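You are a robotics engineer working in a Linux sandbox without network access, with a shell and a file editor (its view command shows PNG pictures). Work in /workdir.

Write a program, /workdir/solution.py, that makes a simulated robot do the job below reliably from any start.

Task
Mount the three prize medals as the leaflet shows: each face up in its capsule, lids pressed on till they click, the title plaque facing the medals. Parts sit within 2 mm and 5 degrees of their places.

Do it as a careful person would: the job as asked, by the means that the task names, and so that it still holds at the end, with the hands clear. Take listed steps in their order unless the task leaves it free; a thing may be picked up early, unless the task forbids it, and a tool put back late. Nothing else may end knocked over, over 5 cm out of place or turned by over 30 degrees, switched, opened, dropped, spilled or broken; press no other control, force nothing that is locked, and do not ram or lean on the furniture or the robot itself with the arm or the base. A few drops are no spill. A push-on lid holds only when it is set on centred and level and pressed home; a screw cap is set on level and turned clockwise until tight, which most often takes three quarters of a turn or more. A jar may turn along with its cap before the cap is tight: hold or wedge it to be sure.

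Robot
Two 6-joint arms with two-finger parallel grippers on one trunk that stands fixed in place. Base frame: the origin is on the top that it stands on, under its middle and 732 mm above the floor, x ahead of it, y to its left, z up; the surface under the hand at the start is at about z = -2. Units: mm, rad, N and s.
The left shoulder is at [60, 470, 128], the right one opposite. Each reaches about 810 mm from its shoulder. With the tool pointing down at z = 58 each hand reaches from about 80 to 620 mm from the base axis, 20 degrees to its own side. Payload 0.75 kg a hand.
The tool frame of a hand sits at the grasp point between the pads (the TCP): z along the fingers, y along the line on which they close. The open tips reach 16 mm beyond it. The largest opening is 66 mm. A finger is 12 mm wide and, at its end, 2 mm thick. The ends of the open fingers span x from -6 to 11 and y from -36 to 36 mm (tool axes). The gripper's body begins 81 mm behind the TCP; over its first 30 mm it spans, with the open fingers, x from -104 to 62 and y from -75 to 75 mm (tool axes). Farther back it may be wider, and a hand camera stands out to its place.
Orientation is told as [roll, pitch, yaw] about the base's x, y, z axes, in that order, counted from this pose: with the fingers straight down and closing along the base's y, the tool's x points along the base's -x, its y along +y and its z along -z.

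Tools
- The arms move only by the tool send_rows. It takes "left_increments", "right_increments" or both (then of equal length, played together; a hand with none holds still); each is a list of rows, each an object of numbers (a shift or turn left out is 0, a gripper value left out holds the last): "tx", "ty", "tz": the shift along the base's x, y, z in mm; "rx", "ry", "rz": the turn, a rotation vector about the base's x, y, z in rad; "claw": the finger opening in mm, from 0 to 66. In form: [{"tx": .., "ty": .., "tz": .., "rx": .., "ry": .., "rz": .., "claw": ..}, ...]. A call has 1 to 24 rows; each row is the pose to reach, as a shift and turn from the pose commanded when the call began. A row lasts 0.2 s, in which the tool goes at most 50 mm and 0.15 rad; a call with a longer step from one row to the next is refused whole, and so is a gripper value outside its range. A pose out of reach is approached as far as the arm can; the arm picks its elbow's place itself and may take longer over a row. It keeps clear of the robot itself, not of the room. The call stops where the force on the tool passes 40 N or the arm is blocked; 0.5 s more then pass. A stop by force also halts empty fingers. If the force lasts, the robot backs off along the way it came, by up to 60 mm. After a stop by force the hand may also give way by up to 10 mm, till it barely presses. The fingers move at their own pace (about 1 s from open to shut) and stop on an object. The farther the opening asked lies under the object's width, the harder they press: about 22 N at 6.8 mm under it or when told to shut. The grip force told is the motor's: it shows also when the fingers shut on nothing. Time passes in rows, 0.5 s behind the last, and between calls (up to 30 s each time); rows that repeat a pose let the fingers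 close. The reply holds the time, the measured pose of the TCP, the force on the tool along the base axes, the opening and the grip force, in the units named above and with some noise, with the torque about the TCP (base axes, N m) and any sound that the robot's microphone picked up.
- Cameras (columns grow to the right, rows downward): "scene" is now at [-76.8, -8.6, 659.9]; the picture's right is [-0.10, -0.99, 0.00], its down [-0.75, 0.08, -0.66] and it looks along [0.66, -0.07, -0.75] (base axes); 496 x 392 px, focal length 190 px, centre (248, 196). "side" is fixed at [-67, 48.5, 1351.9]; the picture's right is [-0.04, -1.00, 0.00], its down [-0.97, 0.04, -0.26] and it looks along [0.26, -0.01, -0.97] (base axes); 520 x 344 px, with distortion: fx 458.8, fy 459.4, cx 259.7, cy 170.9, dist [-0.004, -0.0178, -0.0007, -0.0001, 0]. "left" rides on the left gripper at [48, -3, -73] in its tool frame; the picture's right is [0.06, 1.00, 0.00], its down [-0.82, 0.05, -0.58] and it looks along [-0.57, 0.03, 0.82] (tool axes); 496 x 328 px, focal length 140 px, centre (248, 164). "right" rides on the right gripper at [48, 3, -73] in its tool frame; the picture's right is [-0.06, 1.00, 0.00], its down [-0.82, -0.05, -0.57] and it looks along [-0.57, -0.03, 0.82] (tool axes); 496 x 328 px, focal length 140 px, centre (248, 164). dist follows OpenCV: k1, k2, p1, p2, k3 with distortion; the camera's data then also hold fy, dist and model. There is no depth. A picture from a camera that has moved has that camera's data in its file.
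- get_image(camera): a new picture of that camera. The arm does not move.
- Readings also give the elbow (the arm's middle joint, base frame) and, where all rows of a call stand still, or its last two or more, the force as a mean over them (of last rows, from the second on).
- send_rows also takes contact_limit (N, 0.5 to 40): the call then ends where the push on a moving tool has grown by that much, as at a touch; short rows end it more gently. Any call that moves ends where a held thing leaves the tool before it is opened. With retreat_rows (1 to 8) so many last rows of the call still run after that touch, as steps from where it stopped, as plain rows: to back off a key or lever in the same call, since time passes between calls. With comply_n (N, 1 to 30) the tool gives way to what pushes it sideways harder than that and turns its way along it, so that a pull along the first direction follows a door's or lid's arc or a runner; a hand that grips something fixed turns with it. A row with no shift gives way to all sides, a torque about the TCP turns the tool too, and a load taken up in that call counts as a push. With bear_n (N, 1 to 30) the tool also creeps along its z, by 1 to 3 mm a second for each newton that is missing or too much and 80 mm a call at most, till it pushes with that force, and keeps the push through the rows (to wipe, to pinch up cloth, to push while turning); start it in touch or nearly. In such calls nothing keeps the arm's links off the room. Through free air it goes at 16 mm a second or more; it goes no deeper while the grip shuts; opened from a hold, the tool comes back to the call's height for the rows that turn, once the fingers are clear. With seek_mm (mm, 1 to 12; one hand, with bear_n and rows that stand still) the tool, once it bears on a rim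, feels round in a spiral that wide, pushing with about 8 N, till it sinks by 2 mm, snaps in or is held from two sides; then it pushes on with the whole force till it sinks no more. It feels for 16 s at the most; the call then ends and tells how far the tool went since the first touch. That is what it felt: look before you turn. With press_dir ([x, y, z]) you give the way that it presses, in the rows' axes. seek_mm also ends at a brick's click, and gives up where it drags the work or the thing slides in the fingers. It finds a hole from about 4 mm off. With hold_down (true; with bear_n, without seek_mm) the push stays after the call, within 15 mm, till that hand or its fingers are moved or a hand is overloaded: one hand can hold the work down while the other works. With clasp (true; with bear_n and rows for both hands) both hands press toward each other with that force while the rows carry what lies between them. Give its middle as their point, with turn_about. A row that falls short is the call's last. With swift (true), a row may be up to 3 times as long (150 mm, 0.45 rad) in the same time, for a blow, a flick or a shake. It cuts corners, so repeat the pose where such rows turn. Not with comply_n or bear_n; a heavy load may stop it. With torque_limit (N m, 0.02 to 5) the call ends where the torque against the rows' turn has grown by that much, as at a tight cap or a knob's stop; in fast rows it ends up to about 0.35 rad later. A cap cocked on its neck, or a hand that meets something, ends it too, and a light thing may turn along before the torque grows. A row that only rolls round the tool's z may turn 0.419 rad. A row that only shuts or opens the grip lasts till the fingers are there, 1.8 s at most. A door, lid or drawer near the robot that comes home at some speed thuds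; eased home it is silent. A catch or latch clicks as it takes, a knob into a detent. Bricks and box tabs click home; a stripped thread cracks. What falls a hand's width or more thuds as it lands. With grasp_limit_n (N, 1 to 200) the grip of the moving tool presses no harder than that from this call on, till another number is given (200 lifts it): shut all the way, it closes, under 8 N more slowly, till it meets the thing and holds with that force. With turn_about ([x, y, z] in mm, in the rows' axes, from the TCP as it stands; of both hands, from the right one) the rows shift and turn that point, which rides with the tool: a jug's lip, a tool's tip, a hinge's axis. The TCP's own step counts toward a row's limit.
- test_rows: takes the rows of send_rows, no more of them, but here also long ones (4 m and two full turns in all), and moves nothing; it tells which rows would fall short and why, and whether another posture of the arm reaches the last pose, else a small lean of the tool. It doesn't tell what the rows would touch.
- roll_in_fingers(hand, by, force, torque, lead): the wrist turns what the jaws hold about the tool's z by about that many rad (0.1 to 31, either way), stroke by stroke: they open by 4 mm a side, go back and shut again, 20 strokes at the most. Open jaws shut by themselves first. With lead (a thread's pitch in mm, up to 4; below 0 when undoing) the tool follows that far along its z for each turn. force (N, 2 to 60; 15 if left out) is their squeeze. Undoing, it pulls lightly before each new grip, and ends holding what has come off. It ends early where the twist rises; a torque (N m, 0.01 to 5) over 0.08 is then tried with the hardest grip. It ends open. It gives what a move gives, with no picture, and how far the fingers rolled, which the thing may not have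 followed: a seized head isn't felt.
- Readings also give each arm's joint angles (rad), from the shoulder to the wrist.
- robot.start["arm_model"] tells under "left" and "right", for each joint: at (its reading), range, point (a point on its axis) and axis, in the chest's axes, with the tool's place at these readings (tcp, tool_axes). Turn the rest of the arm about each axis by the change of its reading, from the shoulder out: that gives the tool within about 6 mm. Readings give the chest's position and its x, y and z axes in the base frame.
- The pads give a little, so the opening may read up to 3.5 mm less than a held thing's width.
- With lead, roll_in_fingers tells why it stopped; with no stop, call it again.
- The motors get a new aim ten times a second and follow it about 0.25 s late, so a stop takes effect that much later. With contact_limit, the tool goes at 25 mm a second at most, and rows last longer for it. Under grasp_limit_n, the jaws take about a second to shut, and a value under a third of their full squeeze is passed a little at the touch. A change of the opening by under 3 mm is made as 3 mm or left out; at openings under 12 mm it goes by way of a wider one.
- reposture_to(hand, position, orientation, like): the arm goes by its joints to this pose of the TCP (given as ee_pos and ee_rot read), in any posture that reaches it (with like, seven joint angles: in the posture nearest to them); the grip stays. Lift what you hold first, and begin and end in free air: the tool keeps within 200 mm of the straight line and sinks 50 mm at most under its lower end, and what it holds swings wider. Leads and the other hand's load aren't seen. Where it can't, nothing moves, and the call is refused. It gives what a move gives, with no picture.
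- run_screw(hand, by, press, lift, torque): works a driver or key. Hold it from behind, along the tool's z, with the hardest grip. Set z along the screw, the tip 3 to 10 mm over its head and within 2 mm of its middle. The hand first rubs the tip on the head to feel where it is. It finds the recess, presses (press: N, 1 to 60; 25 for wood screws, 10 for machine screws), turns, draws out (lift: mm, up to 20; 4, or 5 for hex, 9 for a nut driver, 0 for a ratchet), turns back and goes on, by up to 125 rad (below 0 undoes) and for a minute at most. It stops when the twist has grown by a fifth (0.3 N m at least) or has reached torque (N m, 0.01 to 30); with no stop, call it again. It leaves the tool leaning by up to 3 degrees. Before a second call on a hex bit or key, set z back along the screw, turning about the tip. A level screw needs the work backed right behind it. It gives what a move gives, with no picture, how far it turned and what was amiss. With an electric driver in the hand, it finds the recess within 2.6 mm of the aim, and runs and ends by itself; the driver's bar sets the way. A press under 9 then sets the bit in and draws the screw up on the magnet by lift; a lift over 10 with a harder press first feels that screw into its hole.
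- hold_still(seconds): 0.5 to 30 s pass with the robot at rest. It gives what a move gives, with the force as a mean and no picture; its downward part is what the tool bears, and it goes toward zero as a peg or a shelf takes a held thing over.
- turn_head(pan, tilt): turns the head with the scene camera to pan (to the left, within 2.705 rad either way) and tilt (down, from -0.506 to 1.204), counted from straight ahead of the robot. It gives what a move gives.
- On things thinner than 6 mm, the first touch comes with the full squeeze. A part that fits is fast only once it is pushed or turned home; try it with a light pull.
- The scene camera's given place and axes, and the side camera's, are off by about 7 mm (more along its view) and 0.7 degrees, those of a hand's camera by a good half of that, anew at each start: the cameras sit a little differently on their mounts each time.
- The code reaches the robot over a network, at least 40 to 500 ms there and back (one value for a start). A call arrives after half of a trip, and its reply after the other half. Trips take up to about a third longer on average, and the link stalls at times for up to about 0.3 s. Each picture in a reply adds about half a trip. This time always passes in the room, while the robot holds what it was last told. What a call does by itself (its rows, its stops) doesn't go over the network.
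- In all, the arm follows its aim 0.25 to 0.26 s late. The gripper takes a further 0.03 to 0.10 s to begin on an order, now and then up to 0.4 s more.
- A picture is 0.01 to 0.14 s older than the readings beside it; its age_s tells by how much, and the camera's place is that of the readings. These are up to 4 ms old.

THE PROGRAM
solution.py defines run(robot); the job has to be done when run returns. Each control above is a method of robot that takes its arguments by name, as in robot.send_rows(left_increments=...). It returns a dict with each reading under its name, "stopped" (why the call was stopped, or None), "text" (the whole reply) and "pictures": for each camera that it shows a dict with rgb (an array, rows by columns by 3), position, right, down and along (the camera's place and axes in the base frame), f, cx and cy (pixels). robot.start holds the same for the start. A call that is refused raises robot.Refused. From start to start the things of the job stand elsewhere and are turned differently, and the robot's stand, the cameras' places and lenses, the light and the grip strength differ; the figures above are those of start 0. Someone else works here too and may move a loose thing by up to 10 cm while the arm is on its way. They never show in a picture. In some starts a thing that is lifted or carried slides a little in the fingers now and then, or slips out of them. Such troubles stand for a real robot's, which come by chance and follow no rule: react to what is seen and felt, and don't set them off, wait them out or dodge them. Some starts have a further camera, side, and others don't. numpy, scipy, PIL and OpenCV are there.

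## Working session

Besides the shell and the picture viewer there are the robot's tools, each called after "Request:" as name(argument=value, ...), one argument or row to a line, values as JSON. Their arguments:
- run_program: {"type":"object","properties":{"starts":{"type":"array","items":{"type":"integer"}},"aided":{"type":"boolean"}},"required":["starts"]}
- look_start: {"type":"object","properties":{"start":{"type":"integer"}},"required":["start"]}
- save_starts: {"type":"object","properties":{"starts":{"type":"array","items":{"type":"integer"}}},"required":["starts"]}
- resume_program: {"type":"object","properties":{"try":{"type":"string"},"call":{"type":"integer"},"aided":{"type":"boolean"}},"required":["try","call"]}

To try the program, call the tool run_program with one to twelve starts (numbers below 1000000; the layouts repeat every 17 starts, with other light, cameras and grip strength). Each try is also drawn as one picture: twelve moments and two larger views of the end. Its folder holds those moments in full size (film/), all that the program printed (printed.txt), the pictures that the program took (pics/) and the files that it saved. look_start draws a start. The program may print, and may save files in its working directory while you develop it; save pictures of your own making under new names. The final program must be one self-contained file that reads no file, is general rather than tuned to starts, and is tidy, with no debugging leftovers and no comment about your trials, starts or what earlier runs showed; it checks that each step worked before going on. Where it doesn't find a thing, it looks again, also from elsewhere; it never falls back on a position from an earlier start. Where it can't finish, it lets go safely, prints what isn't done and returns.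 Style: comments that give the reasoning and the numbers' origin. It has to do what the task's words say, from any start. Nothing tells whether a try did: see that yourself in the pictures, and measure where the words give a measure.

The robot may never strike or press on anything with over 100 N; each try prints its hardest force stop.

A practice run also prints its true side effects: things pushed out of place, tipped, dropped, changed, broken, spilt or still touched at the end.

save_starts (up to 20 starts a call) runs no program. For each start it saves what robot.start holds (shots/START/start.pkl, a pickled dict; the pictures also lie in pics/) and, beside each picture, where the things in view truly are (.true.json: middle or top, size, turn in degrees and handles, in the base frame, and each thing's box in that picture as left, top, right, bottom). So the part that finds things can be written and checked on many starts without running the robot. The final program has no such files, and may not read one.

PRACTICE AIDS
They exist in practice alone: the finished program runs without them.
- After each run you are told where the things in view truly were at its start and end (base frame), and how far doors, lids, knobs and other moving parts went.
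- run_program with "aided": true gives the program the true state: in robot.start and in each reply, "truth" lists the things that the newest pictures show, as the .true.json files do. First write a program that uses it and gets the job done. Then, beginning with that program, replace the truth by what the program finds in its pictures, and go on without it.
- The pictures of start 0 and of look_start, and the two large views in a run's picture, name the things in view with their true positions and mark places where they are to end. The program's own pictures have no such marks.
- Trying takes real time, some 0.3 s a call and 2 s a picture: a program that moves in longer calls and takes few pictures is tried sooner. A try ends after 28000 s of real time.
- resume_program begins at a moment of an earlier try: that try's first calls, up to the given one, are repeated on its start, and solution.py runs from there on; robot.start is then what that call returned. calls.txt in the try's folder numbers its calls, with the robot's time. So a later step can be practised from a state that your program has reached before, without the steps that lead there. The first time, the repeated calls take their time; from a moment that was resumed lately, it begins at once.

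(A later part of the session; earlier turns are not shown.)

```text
truly, parts that move: sleeve heat sealer bar turns from 0 (shut) to 24 (open) degrees: -0 at the start, -0 to -0 on the way, -0 at the end; library seal press lever turns from 0 (shut) to 26 (open) degrees: -0 at the start, -0 to -0 on the way, -0 at the end; library seal press seal die slides from 0 (shut) to 16 (open) mm: -0 at the start, -0 to -0 on the way, -0 at the end; numbering press knob turns from 0 (shut) to 18 (open) degrees: -0 at the start, -0 to -0 on the way, -0 at the end; postage printer print key slides from 0 (shut) to 3 (open) mm: -0 at the start, -0 to -0 on the way, -0 at the end; hole punch lever turns from 0 (shut) to 20 (open) degrees: -0 at the start, -0 to -0 on the way, -0 at the end; desk right top drawer slides from 0 (shut) to 360 (open) mm: 54.6 at the start, 54.6 to 54.6 on the way, 54.6 at the end
All three medals and the plaque are mounted.

start 143: the program ran to its end; ended at 730 s after 430 calls; force stops 0; side effects: none; picture: runs/026_start143/film.png
truly, at the start (base frame, mm): small capsule cup middle [250.0, 349.0, 20.0], turned -164.0 degrees; bronze prize medal middle [378.0, 68.0, 23.0], turned -86.0 degrees; large capsule cup middle [182.0, 324.0, 20.0], turned -20.0 degrees; gold prize medal middle [384.0, -22.0, 23.0], turned -86.0 degrees; medium capsule cup middle [174.0, -17.0, 13.0], turned -6.0 degrees; silver prize medal middle [371.0, 163.0, 23.0], turned -86.0 degrees; title plaque middle [385.0, 284.0, 28.0], turned -86.0 degrees; small capsule lid middle [406.0, -151.0, 16.0], turned 166.0 degrees; large capsule lid middle [172.0, -173.0, 2.0], turned 85.0 degrees; medium capsule lid middle [367.0, -236.0, 16.0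], turned -64.0 degrees; numbering press knob middle [340.0, -512.0, 73.0], turned to -0.0 degrees (shut 0.0, open 18.0); numbering press middle [343.0, -511.0, 41.0], turned -86.0 degrees; library seal press lever middle [235.0, 634.0, 130.0], turned to -0.0 degrees (shut 0.0, open 26.0); postage printer print key middle [590.0, -283.0, 128.0], slid to -0.0 (shut 0.0, open 3.0); library seal press seal die middle [262.0, 636.0, 56.0], slid to -0.0 (shut 0.0, open 16.0); postcard bundle middle [642.0, -505.0, 53.0], turned -105.0 degrees
truly, at the end (base frame, mm): small capsule cup middle [252.0, 136.0, 36.0], turned 164.0 degrees; bronze prize medal middle [252.0, 137.0, 42.0], turned -88.0 degrees; large capsule cup middle [258.0, 59.0, 36.0], turned -31.0 degrees; gold prize medal middle [258.0, 59.0, 42.0], turned -84.0 degrees; medium capsule cup middle [264.0, -18.0, 36.0], turned -29.0 degrees; silver prize medal middle [263.0, -18.0, 42.0], turned -84.0 degrees; title plaque middle [307.0, 63.0, 44.0], turned -86.0 degrees; small capsule lid middle [252.0, 136.0, 43.0], turned -145.0 degrees; large capsule lid middle [258.0, 59.0, 43.0], turned 115.0 degrees; medium capsule lid middle [264.0, -18.0, 43.0], turned -34.0 degrees; numbering press knob middle [340.0, -512.0, 73.0], turned to -0.0 degrees (shut 0.0, open 18.0); library seal press lever middle [235.0, 634.0, 130.0], turned to -0.0 degrees (shut 0.0, open 26.0); numbering press middle [343.0, -511.0, 41.0], turned -86.0 degrees; library seal press seal die middle [262.0, 636.0, 56.0], slid to -0.0 (shut 0.0, open 16.0); library seal press middle [262.0, 636.0, 48.0], turned -86.0 degrees; sleeve heat sealer bar middle [562.0, 427.0, 94.0], turned to -0.0 degrees (shut 0.0, open 24.0)
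truly, parts that move: numbering press knob turns from 0 (shut) to 18 (open) degrees: -0 at the start, -0 to -0 on the way, -0 at the end; library seal press lever turns from 0 (shut) to 26 (open) degrees: -0 at the start, -0 to -0 on the way, -0 at the end; postage printer print key slides from 0 (shut) to 3 (open) mm: -0 at the start, -0 to -0 on the way, -0 at the end; library seal press seal die slides from 0 (shut) to 16 (open) mm: -0 at the start, -0 to -0 on the way, -0 at the end; sleeve heat sealer bar turns from 0 (shut) to 24 (open) degrees: -0 at the start, -0 to -0 on the way, -0 at the end; desk right top drawer slides from 0 (shut) to 360 (open) mm: 0 at the start, 0 to 0 on the way, 0 at the end
All three medals and the plaque are mounted.

start 144: the program ran to its end; ended at 658 s after 436 calls; force stops 0; side effects: none; picture: runs/026_start144/film.png
truly, at the start (base frame, mm): small capsule cup middle [299.0, 266.0, 21.0], turned -138.0 degrees; bronze prize medal middle [396.0, -46.0, 24.0], turned -97.0 degrees; large capsule cup middle [384.0, 256.0, 21.0], turned 108.0 degrees; gold prize medal middle [385.0, -136.0, 24.0], turned -97.0 degrees; medium capsule cup middle [221.0, 254.0, 14.0], turned -160.0 degrees; silver prize medal middle [407.0, 48.0, 24.0], turned -97.0 degrees; title plaque middle [444.0, 164.0, 28.0], turned -97.0 degrees; small capsule lid middle [369.0, -269.0, 17.0], turned 97.0 degrees; large capsule lid middle [206.0, -357.0, 11.0], turned 15.0 degrees; medium capsule lid middle [254.0, -215.0, 17.0], turned -55.0 degrees; medal stand middle [287.0, -34.0, 25.0], turned -97.0 degrees; medal board middle [331.0, -39.0, 10.0], turned -97.0 degrees; library seal press lever middle [363.0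, 536.0, 131.0], turned to -0.0 degrees (shut 0.0, open 26.0); medal leaflet middle [591.0, -79.0, 131.0], turned -92.0 degrees; library seal press seal die middle [390.0, 533.0, 57.0], slid to -0.0 (shut 0.0, open 16.0); sleeve heat sealer bar middle [644.0, 272.0, 95.0], turned to -0.0 degrees (shut 0.0, open 24.0)
truly, at the end (base frame, mm): small capsule cup middle [285.0, 43.0, 37.0], turned -115.0 degrees; bronze prize medal middle [285.0, 42.0, 42.0], turned -98.0 degrees; large capsule cup middle [276.0, -32.0, 37.0], turned 81.0 degrees; gold prize medal middle [275.0, -33.0, 42.0], turned -96.0 degrees; medium capsule cup middle [267.0, -110.0, 37.0], turned 129.0 degrees; silver prize medal middle [267.0, -111.0, 42.0], turned -97.0 degrees; title plaque middle [325.0, -37.0, 44.0], turned -97.0 degrees; small capsule lid middle [285.0, 43.0, 44.0], turned 133.0 degrees; large capsule lid middle [276.0, -32.0, 44.0], turned 71.0 degrees; medium capsule lid middle [267.0, -110.0, 44.0], turned -49.0 degrees; library seal press lever middle [363.0, 536.0, 131.0], turned to -0.0 degrees (shut 0.0, open 26.0); library seal press seal die middle [390.0, 533.0, 57.0], slid to -0.0 (shut 0.0, open 16.0); numbering press knob middle [249.0, -608.0, 73.0], turned to -0.0 degrees (shut 0.0, open 18.0); library seal press middle [390.0, 533.0, 48.0], turned -97.0 degrees; postage printer print key middle [538.0, -431.0, 129.0], slid to -0.0 (shut 0.0, open 3.0); numbering press middle [252.0, -609.0, 41.0], turned -97.0 degrees
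truly, parts that move: library seal press lever turns from 0 (shut) to 26 (open) degrees: -0 at the start, -0 to -0 on the way, -0 at the end; library seal press seal die slides from 0 (shut) to 16 (open) mm: -0 at the start, -0 to -0 on the way, -0 at the end; sleeve heat sealer bar turns from 0 (shut) to 24 (open) degrees: -0 at the start, -0 to -0 on the way, -0 at the end; numbering press knob turns from 0 (shut) to 18 (open) degrees: -0 at the start, -0 to -0 on the way, -0 at the end; postage printer print key slides from 0 (shut) to 3 (open) mm: -0 at the start, -0 to -0 on the way, -0 at the end; hole punch lever turns from 0 (shut) to 20 (open) degrees: -0 at the start, -0 to -0 on the way, -0 at the end; desk right top drawer slides from 0 (shut) to 360 (open) mm: 0 at the start, 0 to 0 on the way, 0 at the end
All three medals and the plaque are mounted.

start 145: the program ran to its end; ended at 642 s after 421 calls; force stops 0; side effects: none; picture: runs/026_start145/film.png
truly, at the start (base frame, mm): small capsule cup middle [183.0, 197.0, 14.0], turned 136.0 degrees; bronze prize medal middle [348.0, -84.0, 17.0], turned -89.0 degrees; large capsule cup middle [232.0, 111.0, 14.0], turned 7.0 degrees; gold prize medal middle [350.0, -174.0, 17.0], turned -89.0 degrees; medium capsule cup middle [283.0, 196.0, 14.0], turned 112.0 degrees; silver prize medal middle [347.0, 11.0, 17.0], turned -89.0 degrees; title plaque middle [368.0, 132.0, 21.0], turned -89.0 degrees; small capsule lid middle [356.0, -247.0, 10.0], turned 125.0 degrees; large capsule lid middle [210.0, -414.0, 4.0], turned 170.0 degrees; medium capsule lid middle [296.0, -374.0, 10.0], turned -173.0 degrees; postage printer print key middle [540.0, -446.0, 121.0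], slid to -0.0 (shut 0.0, open 3.0); postage printer middle [553.0, -445.0, 54.0], turned -89.0 degrees; numbering press knob middle [278.0, -660.0, 66.0], turned to -0.0 degrees (shut 0.0, open 18.0); sleeve heat sealer bar middle [552.0, 265.0, 88.0], turned to -0.0 degrees (shut 0.0, open 24.0); numbering press middle [281.0, -660.0, 34.0], turned -89.0 degrees; sleeve heat sealer middle [541.0, 265.0, 29.0], turned -89.0 degrees
truly, at the end (base frame, mm): small capsule cup middle [226.0, -9.0, 30.0], turned 137.0 degrees; bronze prize medal middle [226.0, -10.0, 35.0], turned -88.0 degrees; large capsule cup middle [227.0, -86.0, 30.0], turned 1.0 degrees; gold prize medal middle [226.0, -85.0, 35.0], turned -87.0 degrees; medium capsule cup middle [229.0, -164.0, 30.0], turned 51.0 degrees; silver prize medal middle [229.0, -164.0, 35.0], turned -88.0 degrees; title plaque middle [277.0, -84.0, 37.0], turned -89.0 degrees; small capsule lid middle [226.0, -9.0, 36.0], turned 158.0 degrees; large capsule lid middle [227.0, -86.0, 36.0], turned -131.0 degrees; medium capsule lid middle [229.0, -164.0, 36.0], turned -132.0 degrees; library seal press lever middle [241.0, 478.0, 124.0], turned to -0.0 degrees (shut 0.0, open 26.0); library seal press seal die middle [267.0, 484.0, 50.0], slid to -0.0 (shut 0.0, open 16.0); library seal press middle [267.0, 484.0, 41.0], turned -77.0 degrees; postage printer print key middle [540.0, -446.0, 121.0], slid to -0.0 (shut 0.0, open 3.0); coin counting bank zero key middle [475.0, 548.0, 71.0], slid to -0.0 (shut 0.0, open 3.0); numbering press knob middle [278.0, -660.0, 66.0], turned to -0.0 degrees (shut 0.0, open 18.0)
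truly, parts that move: postage printer print key slides from 0 (shut) to 3 (open) mm: -0 at the start, -0 to -0 on the way, -0 at the end; numbering press knob turns from 0 (shut) to 18 (open) degrees: -0 at the start, -0 to -0 on the way, -0 at the end; sleeve heat sealer bar turns from 0 (shut) to 24 (open) degrees: -0 at the start, -0 to -0 on the way, -0 at the end; library seal press lever turns from 0 (shut) to 26 (open) degrees: -0 at the start, -0 to -0 on the way, -0 at the end; library seal press seal die slides from 0 (shut) to 16 (open) mm: -0 at the start, -0 to -0 on the way, -0 at the end; coin counting bank zero key slides from 0 (shut) to 3 (open) mm: -0 at the start, -0 to -0 on the way, -0 at the end; desk right top drawer slides from 0 (shut) to 360 (open) mm: 50.6 at the start, 50.6 to 50.6 on the way, 50.6 at the end
All three medals and the plaque are mounted.

start 146: the program ran to its end; ended at 602 s after 406 calls; force stops 0; side effects: none; picture: runs/026_start146/film.png
truly, at the start (base frame, mm): small capsule cup middle [249.0, 387.0, 22.0], turned 82.0 degrees; bronze prize medal middle [372.0, 84.0, 25.0], turned -88.0 degrees; large capsule cup middle [211.0, 243.0, 22.0], turned 112.0 degrees; gold prize medal middle [376.0, -6.0, 25.0], turned -88.0 degrees; medium capsule cup middle [322.0, 411.0, 15.0], turned -175.0 degrees; silver prize medal middle [369.0, 179.0, 25.0], turned -88.0 degrees; title plaque middle [387.0, 300.0, 29.0], turned -88.0 degrees; small capsule lid middle [367.0, -105.0, 18.0], turned -51.0 degrees; large capsule lid middle [242.0, -220.0, 18.0], turned -170.0 degrees; medium capsule lid middle [185.0, -103.0, 16.0], turned 69.0 degrees; numbering press knob middle [315.0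, -493.0, 74.0], turned to -0.0 degrees (shut 0.0, open 18.0); numbering press middle [319.0, -493.0, 42.0], turned -88.0 degrees; library seal press lever middle [249.0, 655.0, 132.0], turned to -0.0 degrees (shut 0.0, open 26.0); postcard bundle middle [617.0, -497.0, 54.0], turned -107.0 degrees; postcard bundle middle [606.0, -487.0, 32.0], turned -81.0 degrees; postage printer print key middle [573.0, -273.0, 130.0], slid to -0.0 (shut 0.0, open 3.0)
truly, at the end (base frame, mm): small capsule cup middle [249.0, 156.0, 38.0], turned 47.0 degrees; bronze prize medal middle [248.0, 157.0, 43.0], turned -89.0 degrees; large capsule cup middle [252.0, 79.0, 38.0], turned 106.0 degrees; gold prize medal middle [252.0, 79.0, 43.0], turned -87.0 degrees; medium capsule cup middle [254.0, 2.0, 38.0], turned 93.0 degrees; silver prize medal middle [254.0, 2.0, 43.0], turned -89.0 degrees; title plaque middle [387.0, 300.0, 29.0], turned -88.0 degrees; small capsule lid middle [249.0, 156.0, 45.0], turned -1.0 degrees; large capsule lid middle [252.0, 79.0, 45.0], turned -156.0 degrees; medium capsule lid middle [254.0, 2.0, 45.0], turned 18.0 degrees; numbering press knob middle [315.0, -493.0, 74.0], turned to -0.0 degrees (shut 0.0, open 18.0); numbering press middle [319.0, -493.0, 42.0], turned -88.0 degrees; library seal press lever middle [249.0, 655.0, 132.0], turned to -0.0 degrees (shut 0.0, open 26.0); library seal press seal die middle [276.0, 656.0, 58.0], slid to -0.0 (shut 0.0, open 16.0); sleeve heat sealer bar middle [568.0, 437.0, 96.0], turned to -0.0 degrees (shut 0.0, open 24.0); library seal press middle [276.0, 656.0, 49.0], turned -88.0 degrees
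truly, parts that move: numbering press knob turns from 0 (shut) to 18 (open) degrees: -0 at the start, -0 to -0 on the way, -0 at the end; library seal press lever turns from 0 (shut) to 26 (open) degrees: -0 at the start, -0 to -0 on the way, -0 at the end; postage printer print key slides from 0 (shut) to 3 (open) mm: -0 at the start, -0 to -0 on the way, -0 at the end; library seal press seal die slides from 0 (shut) to 16 (open) mm: -0 at the start, -0 to -0 on the way, -0 at the end; sleeve heat sealer bar turns from 0 (shut) to 24 (open) degrees: -0 at the start, -0 to -0 on the way, -0 at the end; desk right top drawer slides from 0 (shut) to 360 (open) mm: 0 at the start, 0 to 0 on the way, 0 at the end
title plaque: it is not to be found
Not done: title plaque

start 147: the program ran to its end; ended at 752 s after 487 calls; force stops 0; side effects: none; picture: runs/026_start147/film.png
truly, at the start (base frame, mm): small capsule cup middle [223.0, 310.0, 21.0], turned 29.0 degrees; bronze prize medal middle [376.0, -9.0, 24.0], turned -96.0 degrees; large capsule cup middle [269.0, 226.0, 21.0], turned -37.0 degrees; gold prize medal middle [367.0, -98.0, 24.0], turned -96.0 degrees; medium capsule cup middle [381.0, 292.0, 21.0], turned 25.0 degrees; silver prize medal middle [385.0, 86.0, 24.0], turned -96.0 degrees; title plaque middle [420.0, 203.0, 28.0], turned -96.0 degrees; small capsule lid middle [360.0, -231.0, 17.0], turned 71.0 degrees; large capsule lid middle [141.0, -258.0, 11.0], turned -126.0 degrees; medium capsule lid middle [224.0, -167.0, 17.0], turned -96.0 degrees; postage printer print key middle [525.0, -390.0, 128.0], slid to -0.0 (shut 0.0, open 3.0); numbering press knob middle [239.0, -573.0, 73.0], turned to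 -0.0 degrees (shut 0.0, open 18.0); postage printer middle [537.0, -391.0, 61.0], turned -96.0 degrees; postcard bundle middle [539.0, -618.0, 53.0], turned -115.0 degrees; postcard bundle middle [529.0, -607.0, 31.0], turned -89.0 degrees; numbering press middle [243.0, -573.0, 41.0], turned -96.0 degrees
truly, at the end (base frame, mm): small capsule cup middle [263.0, 79.0, 37.0], turned 16.0 degrees; bronze prize medal middle [263.0, 79.0, 42.0], turned -96.0 degrees; large capsule cup middle [255.0, 3.0, 37.0], turned -55.0 degrees; gold prize medal middle [255.0, 2.0, 42.0], turned -94.0 degrees; medium capsule cup middle [248.0, -75.0, 37.0], turned -15.0 degrees; silver prize medal middle [248.0, -75.0, 42.0], turned -98.0 degrees; title plaque middle [305.0, -1.0, 44.0], turned -96.0 degrees; small capsule lid middle [263.0, 79.0, 43.0], turned 103.0 degrees; large capsule lid middle [255.0, 3.0, 43.0], turned -156.0 degrees; medium capsule lid middle [248.0, -75.0, 43.0], turned -90.0 degrees; library seal press lever middle [332.0, 574.0, 131.0], turned to -0.0 degrees (shut 0.0, open 26.0); numbering press knob middle [239.0, -573.0, 73.0], turned to -0.0 degrees (shut 0.0, open 18.0); library seal press seal die middle [359.0, 571.0, 57.0], slid to -0.0 (shut 0.0, open 16.0); postage printer print key middle [525.0, -390.0, 128.0], slid to -0.0 (shut 0.0, open 3.0); numbering press middle [243.0, -573.0, 41.0], turned -96.0 degrees; library seal press middle [359.0, 571.0, 48.0], turned -96.0 degrees
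truly, parts that move: postage printer print key slides from 0 (shut) to 3 (open) mm: -0 at the start, -0 to -0 on the way, -0 at the end; numbering press knob turns from 0 (shut) to 18 (open) degrees: -0 at the start, -0 to -0 on the way, -0 at the end; library seal press lever turns from 0 (shut) to 26 (open) degrees: -0 at the start, -0 to -0 on the way, -0 at the end; library seal press seal die slides from 0 (shut) to 16 (open) mm: -0 at the start, -0 to -0 on the way, -0 at the end; sleeve heat sealer bar turns from 0 (shut) to 24 (open) degrees: -0 at the start, -0 to -0 on the way, -0 at the end; desk right top drawer slides from 0 (shut) to 360 (open) mm: 0 at the start, 0 to 0 on the way, 0 at the end
All three medals and the plaque are mounted.
```

```bash
cd /workdir && ls && wc -l p*.py && python3 res.py 026 | head -80
```

```text
arm0.py
arm1.py
ba.py
ba2.py
ba3.py
ba4.py
by.py
cal.py
cl.py
dev.py
e.py
ed.py
em.py
f.sh
fa.py
face_large.npy
face_medium.npy
face_small.npy
fb.py
fin.py
fing.pkl
fing.py
id.py
kin.py
mk.sh
mont.py
nt.sh
o1.txt
o2.txt
old
ov.py
p1_geom.py
p2_vision.py
p3_arm.py
p4_job.py
pics
rec.py
res.py
runs
sh.py
shots
solution.py
st.py
st2.py
start0
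t.py
t2.py
t3.py
t4.py
t5.py
t6.py
t7.py
t_run.py
tab.pkl
tr.py
v
x1.py
x2.py
  122 p1_geom.py
  417 p2_vision.py
  294 p3_arm.py
  713 p4_job.py
 1546 total
start136 501c l z16/28/27 t0/0/0 y+0 | s z16/28/27 t0/0/0 y+0 | m z16/28/27 t0/0/0 y-1 | P z16 t0 y+0
start137 467c l z16/28/27 t0/0/0 y+1 | s z16/28/27 t0/0/0 y+1 | m z16/28/27 t0/0/0 y+1 | P z16 t0 y+0
       259 TROUBLE large lid the arm stopped: out of reach')
start138 461c l z16/27/26 t0/0/0 y-2 | s z16/27/26 t0/0/0 y+2 | m z16/27/26 t0/0/0 y-1 | P z15 t0 y+0
start139 375c l z16/28/27 t0/0/0 y-1 | s z-14/9/-0 t0/0/0 y+0 | m z16/28/27 t0/0/0 y+0 | P z16 t0 y+0
       73 TROUBLE small cup it is not in the fingers')
       78 HOPELESS small cup Hopeless('neither hand can take it')
       117 TROUBLE large medal it is not in the fingers')
start140 396c l z16/27/26 t0/0/0 y+1 | s z16/27/26 t0/0/0 y+1 | m z16/27/26 t0/0/0 y-2 | P z15 t0 y+0
       85 TROUBLE medium cup it is not where it was')
start141 439c l z16/27/26 t0/0/0 y+1 | s z16/27/26 t0/0/0 y+0 | m z16/27/26 t0/0/0 y-1 | P z15 t0 y+1
       35 TROUBLE large cup row 5 (left hand): the held thing left the tool; the commanded pose is now the 
start142 414c l z16/28/27 t0/0/0 y+0 | s z16/28/27 t0/0/0 y+0 | m z16/28/27 t0/0/0 y-1 | P z16 t0 y+0
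start143 430c l z16/28/27 t0/0/0 y+2 | s z16/28/27 t0/0/0 y-2 | m z16/28/27 t0/0/0 y+2 | P z16 t0 y+0
start144 436c l z16/27/27 t0/0/0 y+1 | s z16/27/27 t0/0/0 y-1 | m z16/27/27 t0/0/0 y+0 | P z15 t0 y+0
       55 TROUBLE small cup it is not where it was')
       70 TROUBLE small cup row 11 (left hand): the held thing left the tool; the commanded pose is now the
start145 421c l z16/27/26 t0/0/0 y+2 | s z16/27/26 t0/0/0 y+1 | m z16/27/26 t0/0/0 y+1 | P z15 t0 y+0
       243 TROUBLE large lid it is not where it was')
start146 406c l z16/27/27 t0/0/0 y+1 | s z16/27/27 t0/0/0 y-1 | m z16/27/27 t0/0/0 y-1 | P z-1 t0 y+0
       398 HOPELESS title plaque Hopeless('it is not to be found')
start147 487c l z16/27/26 t0/0/0 y+2 | s z16/27/26 t0/0/0 y+0 | m z16/27/26 t0/0/0 y-2 | P z15 t0 y+0
       98 TROUBLE small cup it lies otherwise than planned')
```

```bash
cd /workdir && cat p4_job.py
```

```text
class Job:
    """The leaflet's steps: cups into the sockets, medals into the cups, lids on, plaque into the slot."""

    # How far the fingertips reach down a part's side. On a medal they must leave
    # enough of its 5 mm free for it to enter the cup before they meet the rim.
    OVERLAP = {"cup": 7.0, "lid": 5.0, "medal": 3.2, "capsule": 6.5, "plaque": 12.0}
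    # As a part enters its seat: by how many mm one edge leads the middle, and keeps off the wall.
    SLANT = {"cup": 2.5, "lid": 2.5, "medal": 2.5, "capsule": 2.8, "plaque": 5.0}
    CLEAR = {"cup": 1.3, "lid": -1.3, "medal": 1.2, "capsule": 1.3, "plaque": 4.0}
    GRIP = 12  # N: gentle on the thin capsules; the metal parts get the full squeeze
    TRAVEL_Z = 72.0  # empty fingertips clear the stand's load (48 mm) here
    # What stands round the board, kept clear of with a margin: x and y range, height.
    NEIGHBOURS = (((210, 500, 223, 465), 70), ((300, 500, 223, 465), 115), ((210, 500, -445, -285), 120),
                  ((-50, 130, 490, 700), 160), ((-50, 130, -700, -490), 160))
    # Parts in plain view score 0.25 to 0.38. Chance matches stay under 0.26 in a few views and
    # under 0.18 in many. When nothing better turns up, a weaker match is worth a close look.
    STRONG, FAIR, WEAK = 0.26, 0.18, 0.11
    PLACES = np.mgrid[-190:240:2.5, -420:420:2.5, 0:1].reshape(3, -1).T

    def __init__(self, robot):
        self.robot = robot
        self.arms = [Arm(robot, "left"), Arm(robot, "right")]
        self.parts = [Disc(kind, size) for kind in ("cup", "medal", "lid", "capsule")
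                      for size in ("large", "small", "medium")]
        self.parts.append(Plaque())
        self.clicks = 0

    def of_kind(self, kind, part):
        return next(other for other in self.parts if (other.kind, other.size) == (kind, part.size))

    def known(self, *ignored):
        return [part for part in self.parts if part.pose is not None and part not in ignored]

    # ---- Seeing ----

    def look(self, arm):
        view = arm.picture()
        if arm.part:
            arm.part.pose = arm.tool(view.q) @ arm.held
        arm.locate(view, [part.hull(part.pose) for part in self.known()])
        return view

    def calibrate(self):
        """Find the stand, learn each arm's errors from views of it, and find the parts in the same views."""
        for arm in self.arms:
            arm.sync(arm.rest)
            arm.parked = True
        for pan, slope in ((None, None), (0.0, 0.85), (0.2, 0.95), (-0.2, 0.75)):
            if pan is not None:
                self.robot.turn_head(pan=pan, tilt=slope)
            stand, share = find_stand(View(self.robot.get_image(camera="scene")["pictures"]["scene"]))
            note('stand', share)  #D
            if share > 0.5:
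                break
        else:
            raise Trouble("the stand is not to be seen")
        survey = []
        for arm in self.arms:
            arm.base, views = inv(stand), []
            self.call(arm)
            for x, y, z, yaw in ((-45, 190, 170, 0), (30, 110, 90, -0.8), (40, 100, 80, 0.4),
                                 (55, 210, 170, 0), (150, 215, 170, 0)):
                arm.move(hand((x, arm.sign * y, z), arm.sign * yaw), claw=66)
                views.append(arm.picture())
            arm.fit_mount(views)
            for view in views + views[:1]:
                arm.locate(view)
            note(arm.side, arm.state[:6] * 57.3, arm.state[16:19], [v.info for v in views])  #D
            if sum(view.located for view in views) < 3:
                raise Trouble("the hand's camera does not find the stand")
            survey, stand = survey + views, inv(arm.frame(arm.state))
        for v in survey: keep('survey', v)  #D
        self.find(survey, [part for part in self.parts if part.kind != "capsule"], self.FAIR)

    def support(self, points):
        """The height of what a part would come to lie on."""
        tops = [np.where(part.distance(points - part.pose[:3, 3]) < 0, part.pose[2, 3] + part.height, TABLE_Z)
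                for part in self.known() if part.seated]
        return np.max(tops + [ground(points)], 0)

    def vacant(self, part, places):
        """Whether the part could be at each place: beside the known parts, or on one but off its middle."""
        room = 0.6 * part.width / 2 + 2
        apart = [np.where(places[:, 2] > other.pose[2, 3] + 4, norm(places[:, :2] - other.pose[:2, 3], axis=1) > 5,
                          other.distance(apply(inv(other.pose), places)) > room) for other in self.known(part)]
        return np.all(apart + [np.ones(len(places))], 0)

    def candidates(self, part, views):
        """The four best matches of a part as (value, part, fit). Places where it was sought in vain count less."""
        poses = part.resting(self.PLACES, self.support)
        scores = part.match(views, poses) * self.vacant(part, poses[:, :3, 3])
        for _ in range(4):
            guess = poses[scores.argmax()]
            near = sorted((view for view in views if view.sees(view.project(guess[None, :3, 3]))[0]),
                          key=lambda view: norm(view.camera[:3, 3] - guess[:3, 3]))[:3]
            if near:
                fit = part.fit(near, guess, (4, 4, *part.LOOSE), (3, 2, 2))
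                doubt = 0.03 * sum(norm(place[:2] - guess[:2, 3]) < 12 for place in part.missed_at)
                if fit.share > 0.4:
                    yield scores.max() + fit.strength - doubt, part, fit
            scores[norm(poses[:, :2, 3] - guess[:2, 3], axis=1) < 20] = 0

    def find(self, views, parts, least):
        """Give the missing parts their poses. Their rings are much alike, so the best matches choose first."""
        while parts:
            matches = [match for part in parts for match in self.candidates(part, views)]
            for value, part, fit in sorted(matches, key=lambda match: -match[0]):
                if part.pose is None and value > least and self.vacant(part, fit.pose[None, :3, 3])[0]:
                    part.pose = fit.pose
                    note('found', part.name, value, fit.share, *versus(self, part))  #D
            missing = [part for part in parts if part.pose is None]
            parts = missing if len(missing) < len(parts) else []

    def search(self, part):
        """Look for a missing part from where the hand is, from above, then from lower down and farther out."""
        views, part.fell = [], False
        for spots in ((), ((-45, 190, 170), (55, 210, 170), (150, 215, 170)),
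                      ((-90, 120, 120), (20, 80, 120), (110, 110, 120),
                       (150, 280, 130), (40, 300, 130), (-60, 290, 130))):
            for arm in sorted(self.arms, key=lambda arm: arm.parked)[:2 if spots else 1]:
                self.call(arm)
                arm.rise(self.TRAVEL_Z)
                for tool in [hand((x, arm.sign * y, z), 0) for x, y, z in spots] or [shifted(arm.tool(), 10 * UP)]:
                    if self.effort(arm, tool, 66, []) < 6 and arm.keeps_clear(tool):
                        arm.move(tool, claw=66)
                        views.append(self.look(arm))
                        keep('search', views[-1])  #D
                missing = [other for other in self.parts
                           if other is part or other.pose is None and not other.seated and other.kind != "capsule"]
                self.find(views, missing, self.FAIR if len(views) > 5 else self.STRONG)
                if part.pose is not None:
                    return
        if part.handled and part.kind != "cup":  # in its own seat it hardly shows, so that is felt for once more
            part.pose, part.fell, part.handled = level(self.seat(part)[0]), True, False
            return
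        self.find(views, [part], self.WEAK)
        if part.pose is None:
            raise Hopeless("it is not to be found")

    def measure(self, part, views, spread, reaches):
        """Refit a part at rest. One that lies flat has the height of what it lies on."""
        fit = part.fit(views, part.pose, (spread, spread, *part.LOOSE), reaches)
        x, y, z = fit.pose[:3, 3]
        support = min((TABLE_Z, 0.0, PEG_Z, FLOOR_Z, FELT_Z), key=lambda height: abs(height - z))
        note('  free fit', fit.pose[:3, 3], tilt(fit.pose) * 57.3, fit.share)  #D
        if tilt(fit.pose) < 0.08 and abs(support - z) < 2.2:
            guess = level((x, y, support), heading(fit.pose))
            fit = part.fit(views, guess, (1.5, 1.5, 0.3, 0.003, 0.003, part.LOOSE[3]), (2, 2))
        note('  measure', fit.share, fit.hits, *versus(self, part, fit.pose), views[-1].info)  #D
        keep('measure', views[-1], rim(part, fit.pose, views[-1]), name=part.name, fit=fit.pose)  #D
        if fit.share < 0.4:
            part.missed_at.append(part.pose[:3, 3])
            part.pose = None
            raise Trouble("it is not where it was")
        part.pose = fit.pose

    def check_hold(self, arm):
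        """The pads give, so a held part reads up to 3.5 mm narrower than it is."""
        if not arm.part.width - 3.6 < arm.width < arm.part.width + 1.5:
            raise Trouble("it is not in the fingers")

    def measure_held(self, arm):
        """Refit the part in the fingers."""
        self.check_hold(arm)
        part, view = arm.part, self.look(arm)
        if part.kind == "lid":  # the cup's rim shows through it and looks like its own
            cup = self.of_kind("cup", part)
            view.hide(view.project(cup.hull(cup.pose)), 1)
        pivot = UP * (part.height - self.OVERLAP[part.kind] / 2)
        placed = part.in_fingers(view, view.tool @ arm.held, arm.grip_yaw, pivot)
        before = arm.held  #D
        if placed is not None:
            arm.held = inv(view.tool) @ placed
        part.pose = view.tool @ arm.held
        note('  held', arm.held[:3, 3], 'd', gap(before, arm.held)[[0, 2, 4]] * (1, 1, 57.3), placed is not None, *versus(self, part), view.info)  #D
        keep('held', view, rim(part, part.pose, view))  #D

    # ---- Planning ----

    def relief(self, points, ignored, room=5):
        """The height of whatever lies under the points, with some room round the parts."""
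        heights = [ground(points)] + [np.where(inside(box, points), top, TABLE_Z) for box, top in self.NEIGHBOURS]
        heights += [np.where(norm((points - peg)[:, :2], axis=1) < PEG_RADIUS, PEG_Z, TABLE_Z) for peg in PEGS]
        # The leaflet's foot is 185 mm behind the stand at the nearest; it leans back by 20 degrees.
        heights.append(np.where(abs(points[:, 1] + 30) < 255, (points[:, 0] - 185) / 0.364 + TABLE_Z, TABLE_Z))
        for part in self.known(*ignored):
            beside = part.distance(apply(inv(part.pose), np.c_[points[:, :2], np.full(len(points), part.pose[2, 3])]))
            rack = 7 * (part.kind == "plaque" and not part.seated)
            beside -= part.height * np.sin(tilt(part.pose)) + rack
            heights.append(np.where(beside < room, part.hull(part.pose)[:, 2].max(), TABLE_Z))
        return np.max(heights, 0)

    def effort(self, arm, tool, opening, ignored):
        """How awkward a pose of the hand is; 1 is as bad as one more handing over."""
        try:
            q = arm.joints(tool)
        except Trouble:
            return np.inf
        fingers = [(x, side * (opening / 2 + y), z) for side in (1, -1) for x, y, z in
                   ((-1.5, 0, 15.5), (8, 0, 15.5), (-1.5, 2.3, 15.5), (8, 2.3, 15.5), (3, 4, 11), (-4, 6.5, 5),
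                    (10, 6.5, 5), (-11, 2, -10), (14, 14, -10), (-15, 25, -40), (15, 25, -40),
                    (-20, 42, -60), (0, 42, -60), (20, 42, -60))]
        body = [(x, side * y, -75) for side in (1, -1) for x, y in
                ((-110, 28), (-70, 28), (68, 22), (28, 80), (0, 80), (-28, 80))]
        points = apply(tool, fingers + body)
        # The hand comes down some millimetres off its aim, so near misses count too, the nearer the more.
        scatter, weights = np.vstack([(0, 0, 0), ring(8) * 2, ring(8) * 4.5]), np.repeat((2, 0.4, 0.2), (1, 8, 8))
        heights = self.relief((points + scatter[:, None]).reshape(-1, 3), ignored, 0).reshape(len(scatter), -1)
        clashes = np.maximum((heights + 0.8 - points[:, 2]).max(1), 0)
        mast = max(45 - norm((points - arm.frame(arm.state)[:3, 3])[:, :2], axis=1).min(), 0)  # on the base's origin
        stretch = max(1.3 - q[2], 0) / 0.45  # with the elbow straighter than 0.85 rad the tool rests millimetres off
        return (np.minimum(clashes, 1) @ weights + clashes[0] / 2 + mast / 5 + stretch ** 2
                + (tilt(tool @ pose(DOWN)) / 0.6) ** 2 + (q[5] / 2.5) ** 2)

    def opening(self, arm, part, grasp):
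        """The effort of a grasp and the fingers' opening for it: wide where there is room."""
        return min((self.effort(arm, part.pose @ grasp, opening, [part]) + extra, opening)
                   for opening, extra in ((np.clip(part.width + 14, 30, 66), 0), (part.width + 7, 0.6)))

    def grasp(self, part, yaw, lean):
        """The tool's pose in the part's frame. It leans about the middle of what the pads cover."""
        half = self.OVERLAP[part.kind] / 2
        return hand((0, 0, part.height - half), yaw, lean) @ pose(position=half * UP)

    def seat(self, part):
        """Where a part belongs, and the height at which it enters there."""
        if part.kind == "plaque":
            return np.r_[SLOT, FLOOR_Z], SLOT_Z
        if part.kind in ("cup", "capsule"):
            return np.r_[SOCKETS[part.size], FLOOR_Z], FELT_Z
        cup = self.of_kind("cup", part)
        return np.r_[cup.pose[:2, 3], FLOOR_Z + FOAM], FLOOR_Z + cup.height

    def entry(self, part, yaw, spin):
        """The part's pose as it meets its seat, and the way to slide it then.

        The parts have only 0.6 mm to spare all round, less than the arm's scatter. So
        the edge nearest the robot goes in first, well clear of the wall, and is slid
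        to the wall before the rest follows. A lid's edge is outside its cup's wall.
        """
        seat, mouth = self.seat(part)
        ahead = turn((spin + yaw) * UP)[:, 0]
        clear = ahead * self.CLEAR[part.kind]
        rotation = turn(np.cross(ahead, UP) * self.SLANT[part.kind] / part.radius) @ turn(spin * UP)
        return pose(rotation, np.r_[seat[:2], mouth + self.SLANT[part.kind]] + clear), -2 * clear

    def best_entry(self, arm, part, grasp, yaw):
        """The least effort of setting a part into its seat, with the yaw and spin for that entry.

        Medals and plaque keep their turn. The plaque may go in with either end first.
        """
        facing = arm.bearing(self.seat(part)[0]) - yaw
        ways = {"medal": [(yaw, 0.0)], "plaque": [(yaw, 0.0), (yaw + np.pi, 0.0)]}.get(
            part.kind, [(yaw, facing + spin) for spin in (0, -0.5, 0.5)])
        ignored = [other for other in self.parts if other.size == part.size]
        tools = [shifted(self.entry(part, *way)[0], -5 * UP) @ grasp for way in ways]
        return min((self.effort(arm, tool, part.width + 6, ignored), *way) for tool, way in zip(tools, ways))
< truncated lines 260-410 >
...ld part into its seat and let go of it."""
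        part = arm.part
        seat, mouth = self.seat(part)
        # The plaque is measured beside the slot, which has its colour. Across the slot, no slant helps it.
        beside, limits = ((25, 0, 0), (0.4, 2.0, 0.04, 0.012)) if part.kind == "plaque" else (0, (0.8, 0.8, 0.06, 9))
        # What the pictures cannot tell is tried out: each new attempt aims a little to another side.
        for aside, back in ((0, 0), (0.6, 0), (-0.6, 0), (0, -0.4), (0, 0.4), (1.2, 0), (-1.2, 0)):
            _, yaw, spin = self.best_entry(arm, part, inv(arm.held), arm.grip_yaw)
            self.carry(arm, shifted(self.entry(part, yaw, spin)[0], beside) @ inv(arm.held))
            _, yaw, spin = self.best_entry(arm, part, inv(arm.held), arm.grip_yaw)  # now that it is measured anew
            goal, slide = self.entry(part, yaw, spin)
            arm.move(shifted(goal, 12 * UP) @ inv(arm.held), speed=15)
            aim = shifted(goal, aside * np.cross(UP, unit(slide)) + back * slide)
            left = self.hover(arm, aim, arm.held, 3, limits)
            if part.kind == "medal":  # it drops the last bit, for the tips must stay off the rim
                arm.sink(min(left + 4.5, arm.tips_z() - mouth - 0.4))
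                arm.slide(slide)
                expected = mouth + 1.5
            else:
                arm.sink(left + self.SLANT[part.kind] + 0.5)
                note('  bite', (arm.tool() @ arm.held)[:3, 3] - goal[:3, 3], 'F', arm.force)  #D
                arm.slide(slide)
                note('  slid', (arm.tool() @ arm.held)[:3, 3] - goal[:3, 3], 'of', slide, 'F', arm.force)  #D
                arm.sink(mouth - seat[2] + 4)
                # With one edge caught a disc gets half way. The plaque is safe once one end is in the slot.
                expected = seat[2] + (0.8 if part.kind == "plaque" else 0.35) * (mouth - seat[2])
            self.check_hold(arm)
            view = self.look(arm)
            part.pose = view.tool @ arm.held
            note('  sunk', part.pose[:3, 3] - seat, 'tips', arm.tips_z(), 'F', arm.force, *versus(self, part)); keep('sunk', view, rim(part, part.pose, view))  #D
            if part.pose[2, 3] < expected:
                self.release(arm)
                part.pose, part.fell = level(seat, spin), True
                return
            arm.move(shifted(arm.tool(), 12 * UP), speed=8)
        raise Trouble("it does not go into its seat")

    def easiest(self, point, opening, yaw=None, twist=0.0):
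        """The arm that gets its empty fingertips to a point most easily, and its tool's pose there."""
        options = []
        for arm, lean in itertools.product(self.arms, (0, 0.12, 0.25)):
            tool = hand(point, arm.bearing(point) + arm.sign * twist if yaw is None else yaw, lean)
            options.append((self.effort(arm, shifted(tool, 3 * UP), opening, self.parts) + arm.parked / 2, arm, tool))
        return min(options, key=lambda option: option[0])[1:]

    def bring(self, point, opening, yaw=None, twist=0.0, within=1.5):
        """Hold empty fingertips over a point. Returns the arm and the way left down."""
        arm, tool = self.easiest(point, opening, yaw, twist)
        self.call(arm)
        far = norm(gap(arm.tool(), tool)[:2]) > 25
        if far:
            arm.rise(self.TRAVEL_Z)
        arm.move(*[shifted(tool, (self.TRAVEL_Z - point[2]) * UP)] * int(far), shifted(tool, 18 * UP), claw=opening)
        return arm, self.hover(arm, tool @ pose(position=TIPS), pose(position=TIPS), 8, (within, within, 9, 9))

    def feel(self, part):
        """Touch the middle of a part's seat from above. Returns the arm, and by how much the top is too high."""
        top = self.seat(part)[0] + (FOAM if part.kind == "cup" else part.height) * UP
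        arm, left = self.bring(top, 14, 0.0 if part.kind == "plaque" else None)
        arm.sink(left + 5)
        self.look(arm)
        note('  touch', arm.tips_z() - top[2], 'F', arm.force, *versus(self, part))  #D
        return arm, arm.tips_z() - top[2]

    def coax(self, part):
        """Close the fingers just over the cup's rim, one way and across, so that what is caught on it drops home."""
        seat, mouth = self.seat(part)
        for twist in (np.pi / 2, 0):
            arm, left = self.bring(np.r_[seat[:2], mouth + 1.8], 66, twist=twist, within=1.0)
            arm.sink(left)
            arm.grip(part.width - 1, 5)
            arm.send([arm.command], 66, grasp_limit_n=200)
            arm.rise(55)

    def centre(self, plaque):
        """Push at the plaque from both ends, so that it drops in if one end rests on the slot's."""
        for side in (1, -1):
            # With the plaque home, the shut fingers' sloping backs touch it from 51 mm off the middle.
            arm, left = self.bring(np.array([SLOT[0], side * 85.0, 38.0]), 0, 0.0, within=2.5)
            arm.sink(left)
            arm.move(shifted(arm.tool(), (SLOT[0], side * 48.0, 38.0) - apply(arm.tool(), TIPS)), speed=4)
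            arm.move(shifted(arm.tool(), (0, side * 12, 0)), speed=8)
            arm.rise(self.TRAVEL_Z)
            self.touched()
            note('  centred', *versus(self, plaque))  #D

    def read_turn(self, capsule):
        """By how much the medal in a seated capsule is turned, or None if it cannot be read.

        From straight above, the polished face mirrors the black hand and hides its engraving.
        """
        medal, scores = Disc("medal", capsule.size), np.zeros(360)
        medal.pose = level(capsule.pose[:3, 3] + FOAM * UP)
        spots = [(45, 20, -0.3), (45, 80, 0), (50, 0, 0), (40, 50, 0)]  # ahead, aside and lean
        tools = {arm: [hand(medal.pose[:3, 3] + (x, arm.sign * y, 22), 0, lean) for x, y, lean in spots]
                 for arm in self.arms}
        for arm in sorted(self.arms, key=lambda arm: self.effort(arm, tools[arm][2], 66, []) + arm.parked / 2):
            arm.rise(self.TRAVEL_Z)
            for tool in tools[arm]:
                # A clear view scores 0.5 to 0.95 at the right turn, and under 0.5 elsewhere.
                if scores.max() < 0.6 ** 3 and self.effort(arm, shifted(tool, -8 * UP), 66, []) < 2.8:
                    self.call(arm)
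                    arm.move(tool, claw=66)
                    view = self.look(arm)
                    one = turn_scores(view, medal)  #D
                    scores += np.maximum(turn_scores(view, medal), 0) ** 3
                    note('  face', (one.argmax() + 180) % 360 - 180, one.max(), np.roll(one, -one.argmax())[6:-5].max(), *versus(self, medal)); keep('face', view, name=medal.name, fit=medal.pose)  #D
        return wrap(np.radians(scores.argmax())) if scores.max() > 0.38 ** 3 else None

    def straighten(self, capsule):
        """Grip, release and lid each turn a medal by some degrees. Turn its capsule back in the socket."""
        for _ in range(9):
            angle = self.read_turn(capsule)
            if angle is None:
                print(f"The turn of the {capsule.size} medal could not be checked.")
            if angle is None or abs(angle) < np.radians(2.5):  # half of what the task allows
                return
            top = capsule.pose[:3, 3] + (capsule.height - self.OVERLAP["lid"]) * UP
            arm, left = self.bring(top, 66, 0.0, within=0.9)
            arm.sink(left)
            arm.grip(0, 6)
            note('  turn', angle * 57.3, arm.width, arm.tips_z() - top[2], *versus(self, capsule))  #D
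            arm.slide(np.zeros(3), np.clip(-angle, -0.6, 0.6))
            arm.grip(66)
            arm.rise(50, 8)
            self.touched()
            if not self.stands(capsule):
                capsule.pose = None
                raise Trouble("it has left its socket")
        raise Hopeless("its medal does not come straight")

    def stands(self, part):
        """Whether a cup or capsule stands level in its socket. Where the picture leaves a doubt, it is felt for."""
        seat = self.seat(part)[0]
        arm = min(self.arms, key=lambda arm: arm.parked)
        arm.rise(self.TRAVEL_Z)
        if norm(arm.tool()[:2, 3] - seat[:2]) > 25 or arm.width < 60:
            arm, tool = self.easiest(np.r_[seat[:2], self.TRAVEL_Z], 66)
            self.call(arm)
            arm.move(tool, claw=66)
        view = self.look(arm)
        fit = part.fit([view], level(seat), (1.5, 1.5, *part.LOOSE), (4, 2, 2))
        note('  verify', fit.share, fit.x[:3], *versus(self, part, fit.pose), view.info)  #D
        keep('verify', view, rim(part, fit.pose, view), name=part.name)  #D
        part.pose = part.fit([view], level(seat), (0.6, 0.6, 0.3, 0.002, 0.002, 0.001), (2, 2)).pose
        if fit.share > 0.5 and tilt(fit.pose) < 0.06 and norm(fit.x[:3]) < 2.2:
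            return True
        if fit.share < 0.35:
            return False
        arm, excess = self.feel(part)
        arm.rise(arm.tips_z() + 18, 10)
        return abs(excess) < 1.7

    def touched(self):
        for arm in self.arms:
            arm.allow_shift()

    def press(self, arm):
        """Press on the lid under the fingertips, harder and harder, till it clicks."""
        touch = arm.q
        for force in range(6, 40, 4):
            if self.clicked() or norm(arm.force) > 32:  # the robot itself stops at 40 N
                break
            arm.push(touch, force)
            note('  press', force, arm.force)  #D
        arm.push(touch, 0)
        self.touched()

    def clicked(self):
        return sum(arm.clicks for arm in self.arms) > self.clicks

    def sits(self, part):
        """Whether a part sits in its seat, a lid with its click.

        Seated it feels within 1 mm of its height, caught on the rim 3 mm too high, and an empty seat 5 mm too low.
        """
        if part.kind in ("cup", "capsule"):
            if not self.stands(part):
                part.pose = None
                return False
            if part.kind == "capsule":
                self.straighten(part)
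            return True
        part.pose = level(self.seat(part)[0])
        for attempt in range(4):  # the outlines of the others merge with their seats', so they are felt for
            if attempt:
                (self.centre if part.kind == "plaque" else self.coax)(part)
            arm, excess = self.feel(part)
            home = -3 < excess < 1.7
            if home and part.kind == "lid":
                self.press(arm)
            arm.rise(arm.tips_z() + 18, 10)
            if self.clicked() if part.kind == "lid" else home:
                return True
            if excess <= -3:
                part.pose = None
                return False
        if home:
            raise Hopeless("it does not click")
        part.pose, part.fell = shifted(part.pose, excess * UP), False  # it is stuck there, and is taken up anew
        return False

    def recover(self):
        """Take command again after a stop. Returns the arm that still holds a part, if one does."""
        if any(arm.command is None for arm in self.arms):
            for arm in sorted(self.arms, key=lambda arm: arm.command is not None):
                arm.regain()
        for arm in self.arms:
            if arm.part:
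                part, arm.part.pose = arm.part, arm.tool() @ arm.held
                try:
                    self.check_hold(arm)
                    return arm
                except Trouble:
                    arm.part, part.fell = None, True
                    arm.rise(self.TRAVEL_Z)
                    arm.grip(66)
        return None

    def close_up(self, capsule):
        """Once its lid has clicked, the three parts are one."""
        for part in self.parts:
            if part.size == capsule.size:
                part.pose = None
        capsule.pose, capsule.fell = level(self.seat(capsule)[0]), True

    def mount(self, part):
        """Whatever goes wrong, the next round starts from where the part then is."""
        self.clicks = sum(arm.clicks for arm in self.arms)
        failed, refusals = [], 0
        for _ in range(24):
            try:
                arm = self.recover()
                if arm and refusals == 2:  # a fresh grasp may do better
                    refusals = 0
                    self.put_down(arm)
                elif arm:
                    refusals += 1
                    self.insert(arm)
                elif part.pose is None:
                    self.search(part)
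                elif norm(part.pose[:2, 3] - self.seat(part)[0][:2]) < 12 and part.fell:
                    part.seated = self.sits(part)
                    if part.seated:
                        if part.kind == "lid":
                            self.close_up(self.of_kind("capsule", part))
                        return
                elif part.fell:
                    part.pose = None
                else:
                    arm, yaw, lean, direct = self.plan(part, failed)
                    failed.append((arm, part.pose @ self.grasp(part, yaw, lean)))
                    self.pick(arm, part, yaw, lean)
                    failed, refusals = [], 0
                    if not direct:
                        self.put_down(arm)
            except (Trouble, self.robot.Refused) as trouble:
                note('TROUBLE', part.name, repr(trouble))  #D
                continue
        raise Hopeless("every try has failed")

    def let_go(self):
        """Empty the hands safely and take them clear."""
        for _ in range(3):
            try:
                arm = self.recover()
                if arm:
                    self.put_down(arm)
                for arm in self.arms:
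                    arm.park()
                return
            except (Trouble, self.robot.Refused):
                continue

    def attempt(self, part):
        """Mount a part. If that fails, the rest of the job is still worth doing."""
        try:
            self.mount(part)
        except Hopeless as reason:
            note('HOPELESS', part.name, repr(reason))  #D
            print(f"{part.name}: {reason}")
            self.let_go()

    def mount_all(self):
        for index, part in enumerate(self.parts):
            if all(other.seated for other in self.parts[:index] if other.size == part.size):
                self.attempt(part)
        for part in self.parts:  # the later steps may have disturbed a capsule
            if part.kind == "capsule" and part.seated and not self.stands(part):
                part.pose, part.seated = None, False
                self.attempt(part)


def run(robot):
    job = Job(robot)
    robot.job = job  #D
    try:
        job.calibrate()
        job.mount_all()
    except (Trouble, robot.Refused) as trouble:
        print("Stopped:", trouble)
    job.let_go()
    missing = [part.name for part in job.parts if not part.seated]
    print("Not done: " + ", ".join(missing) if missing else "All three medals and the plaque are mounted.")
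```

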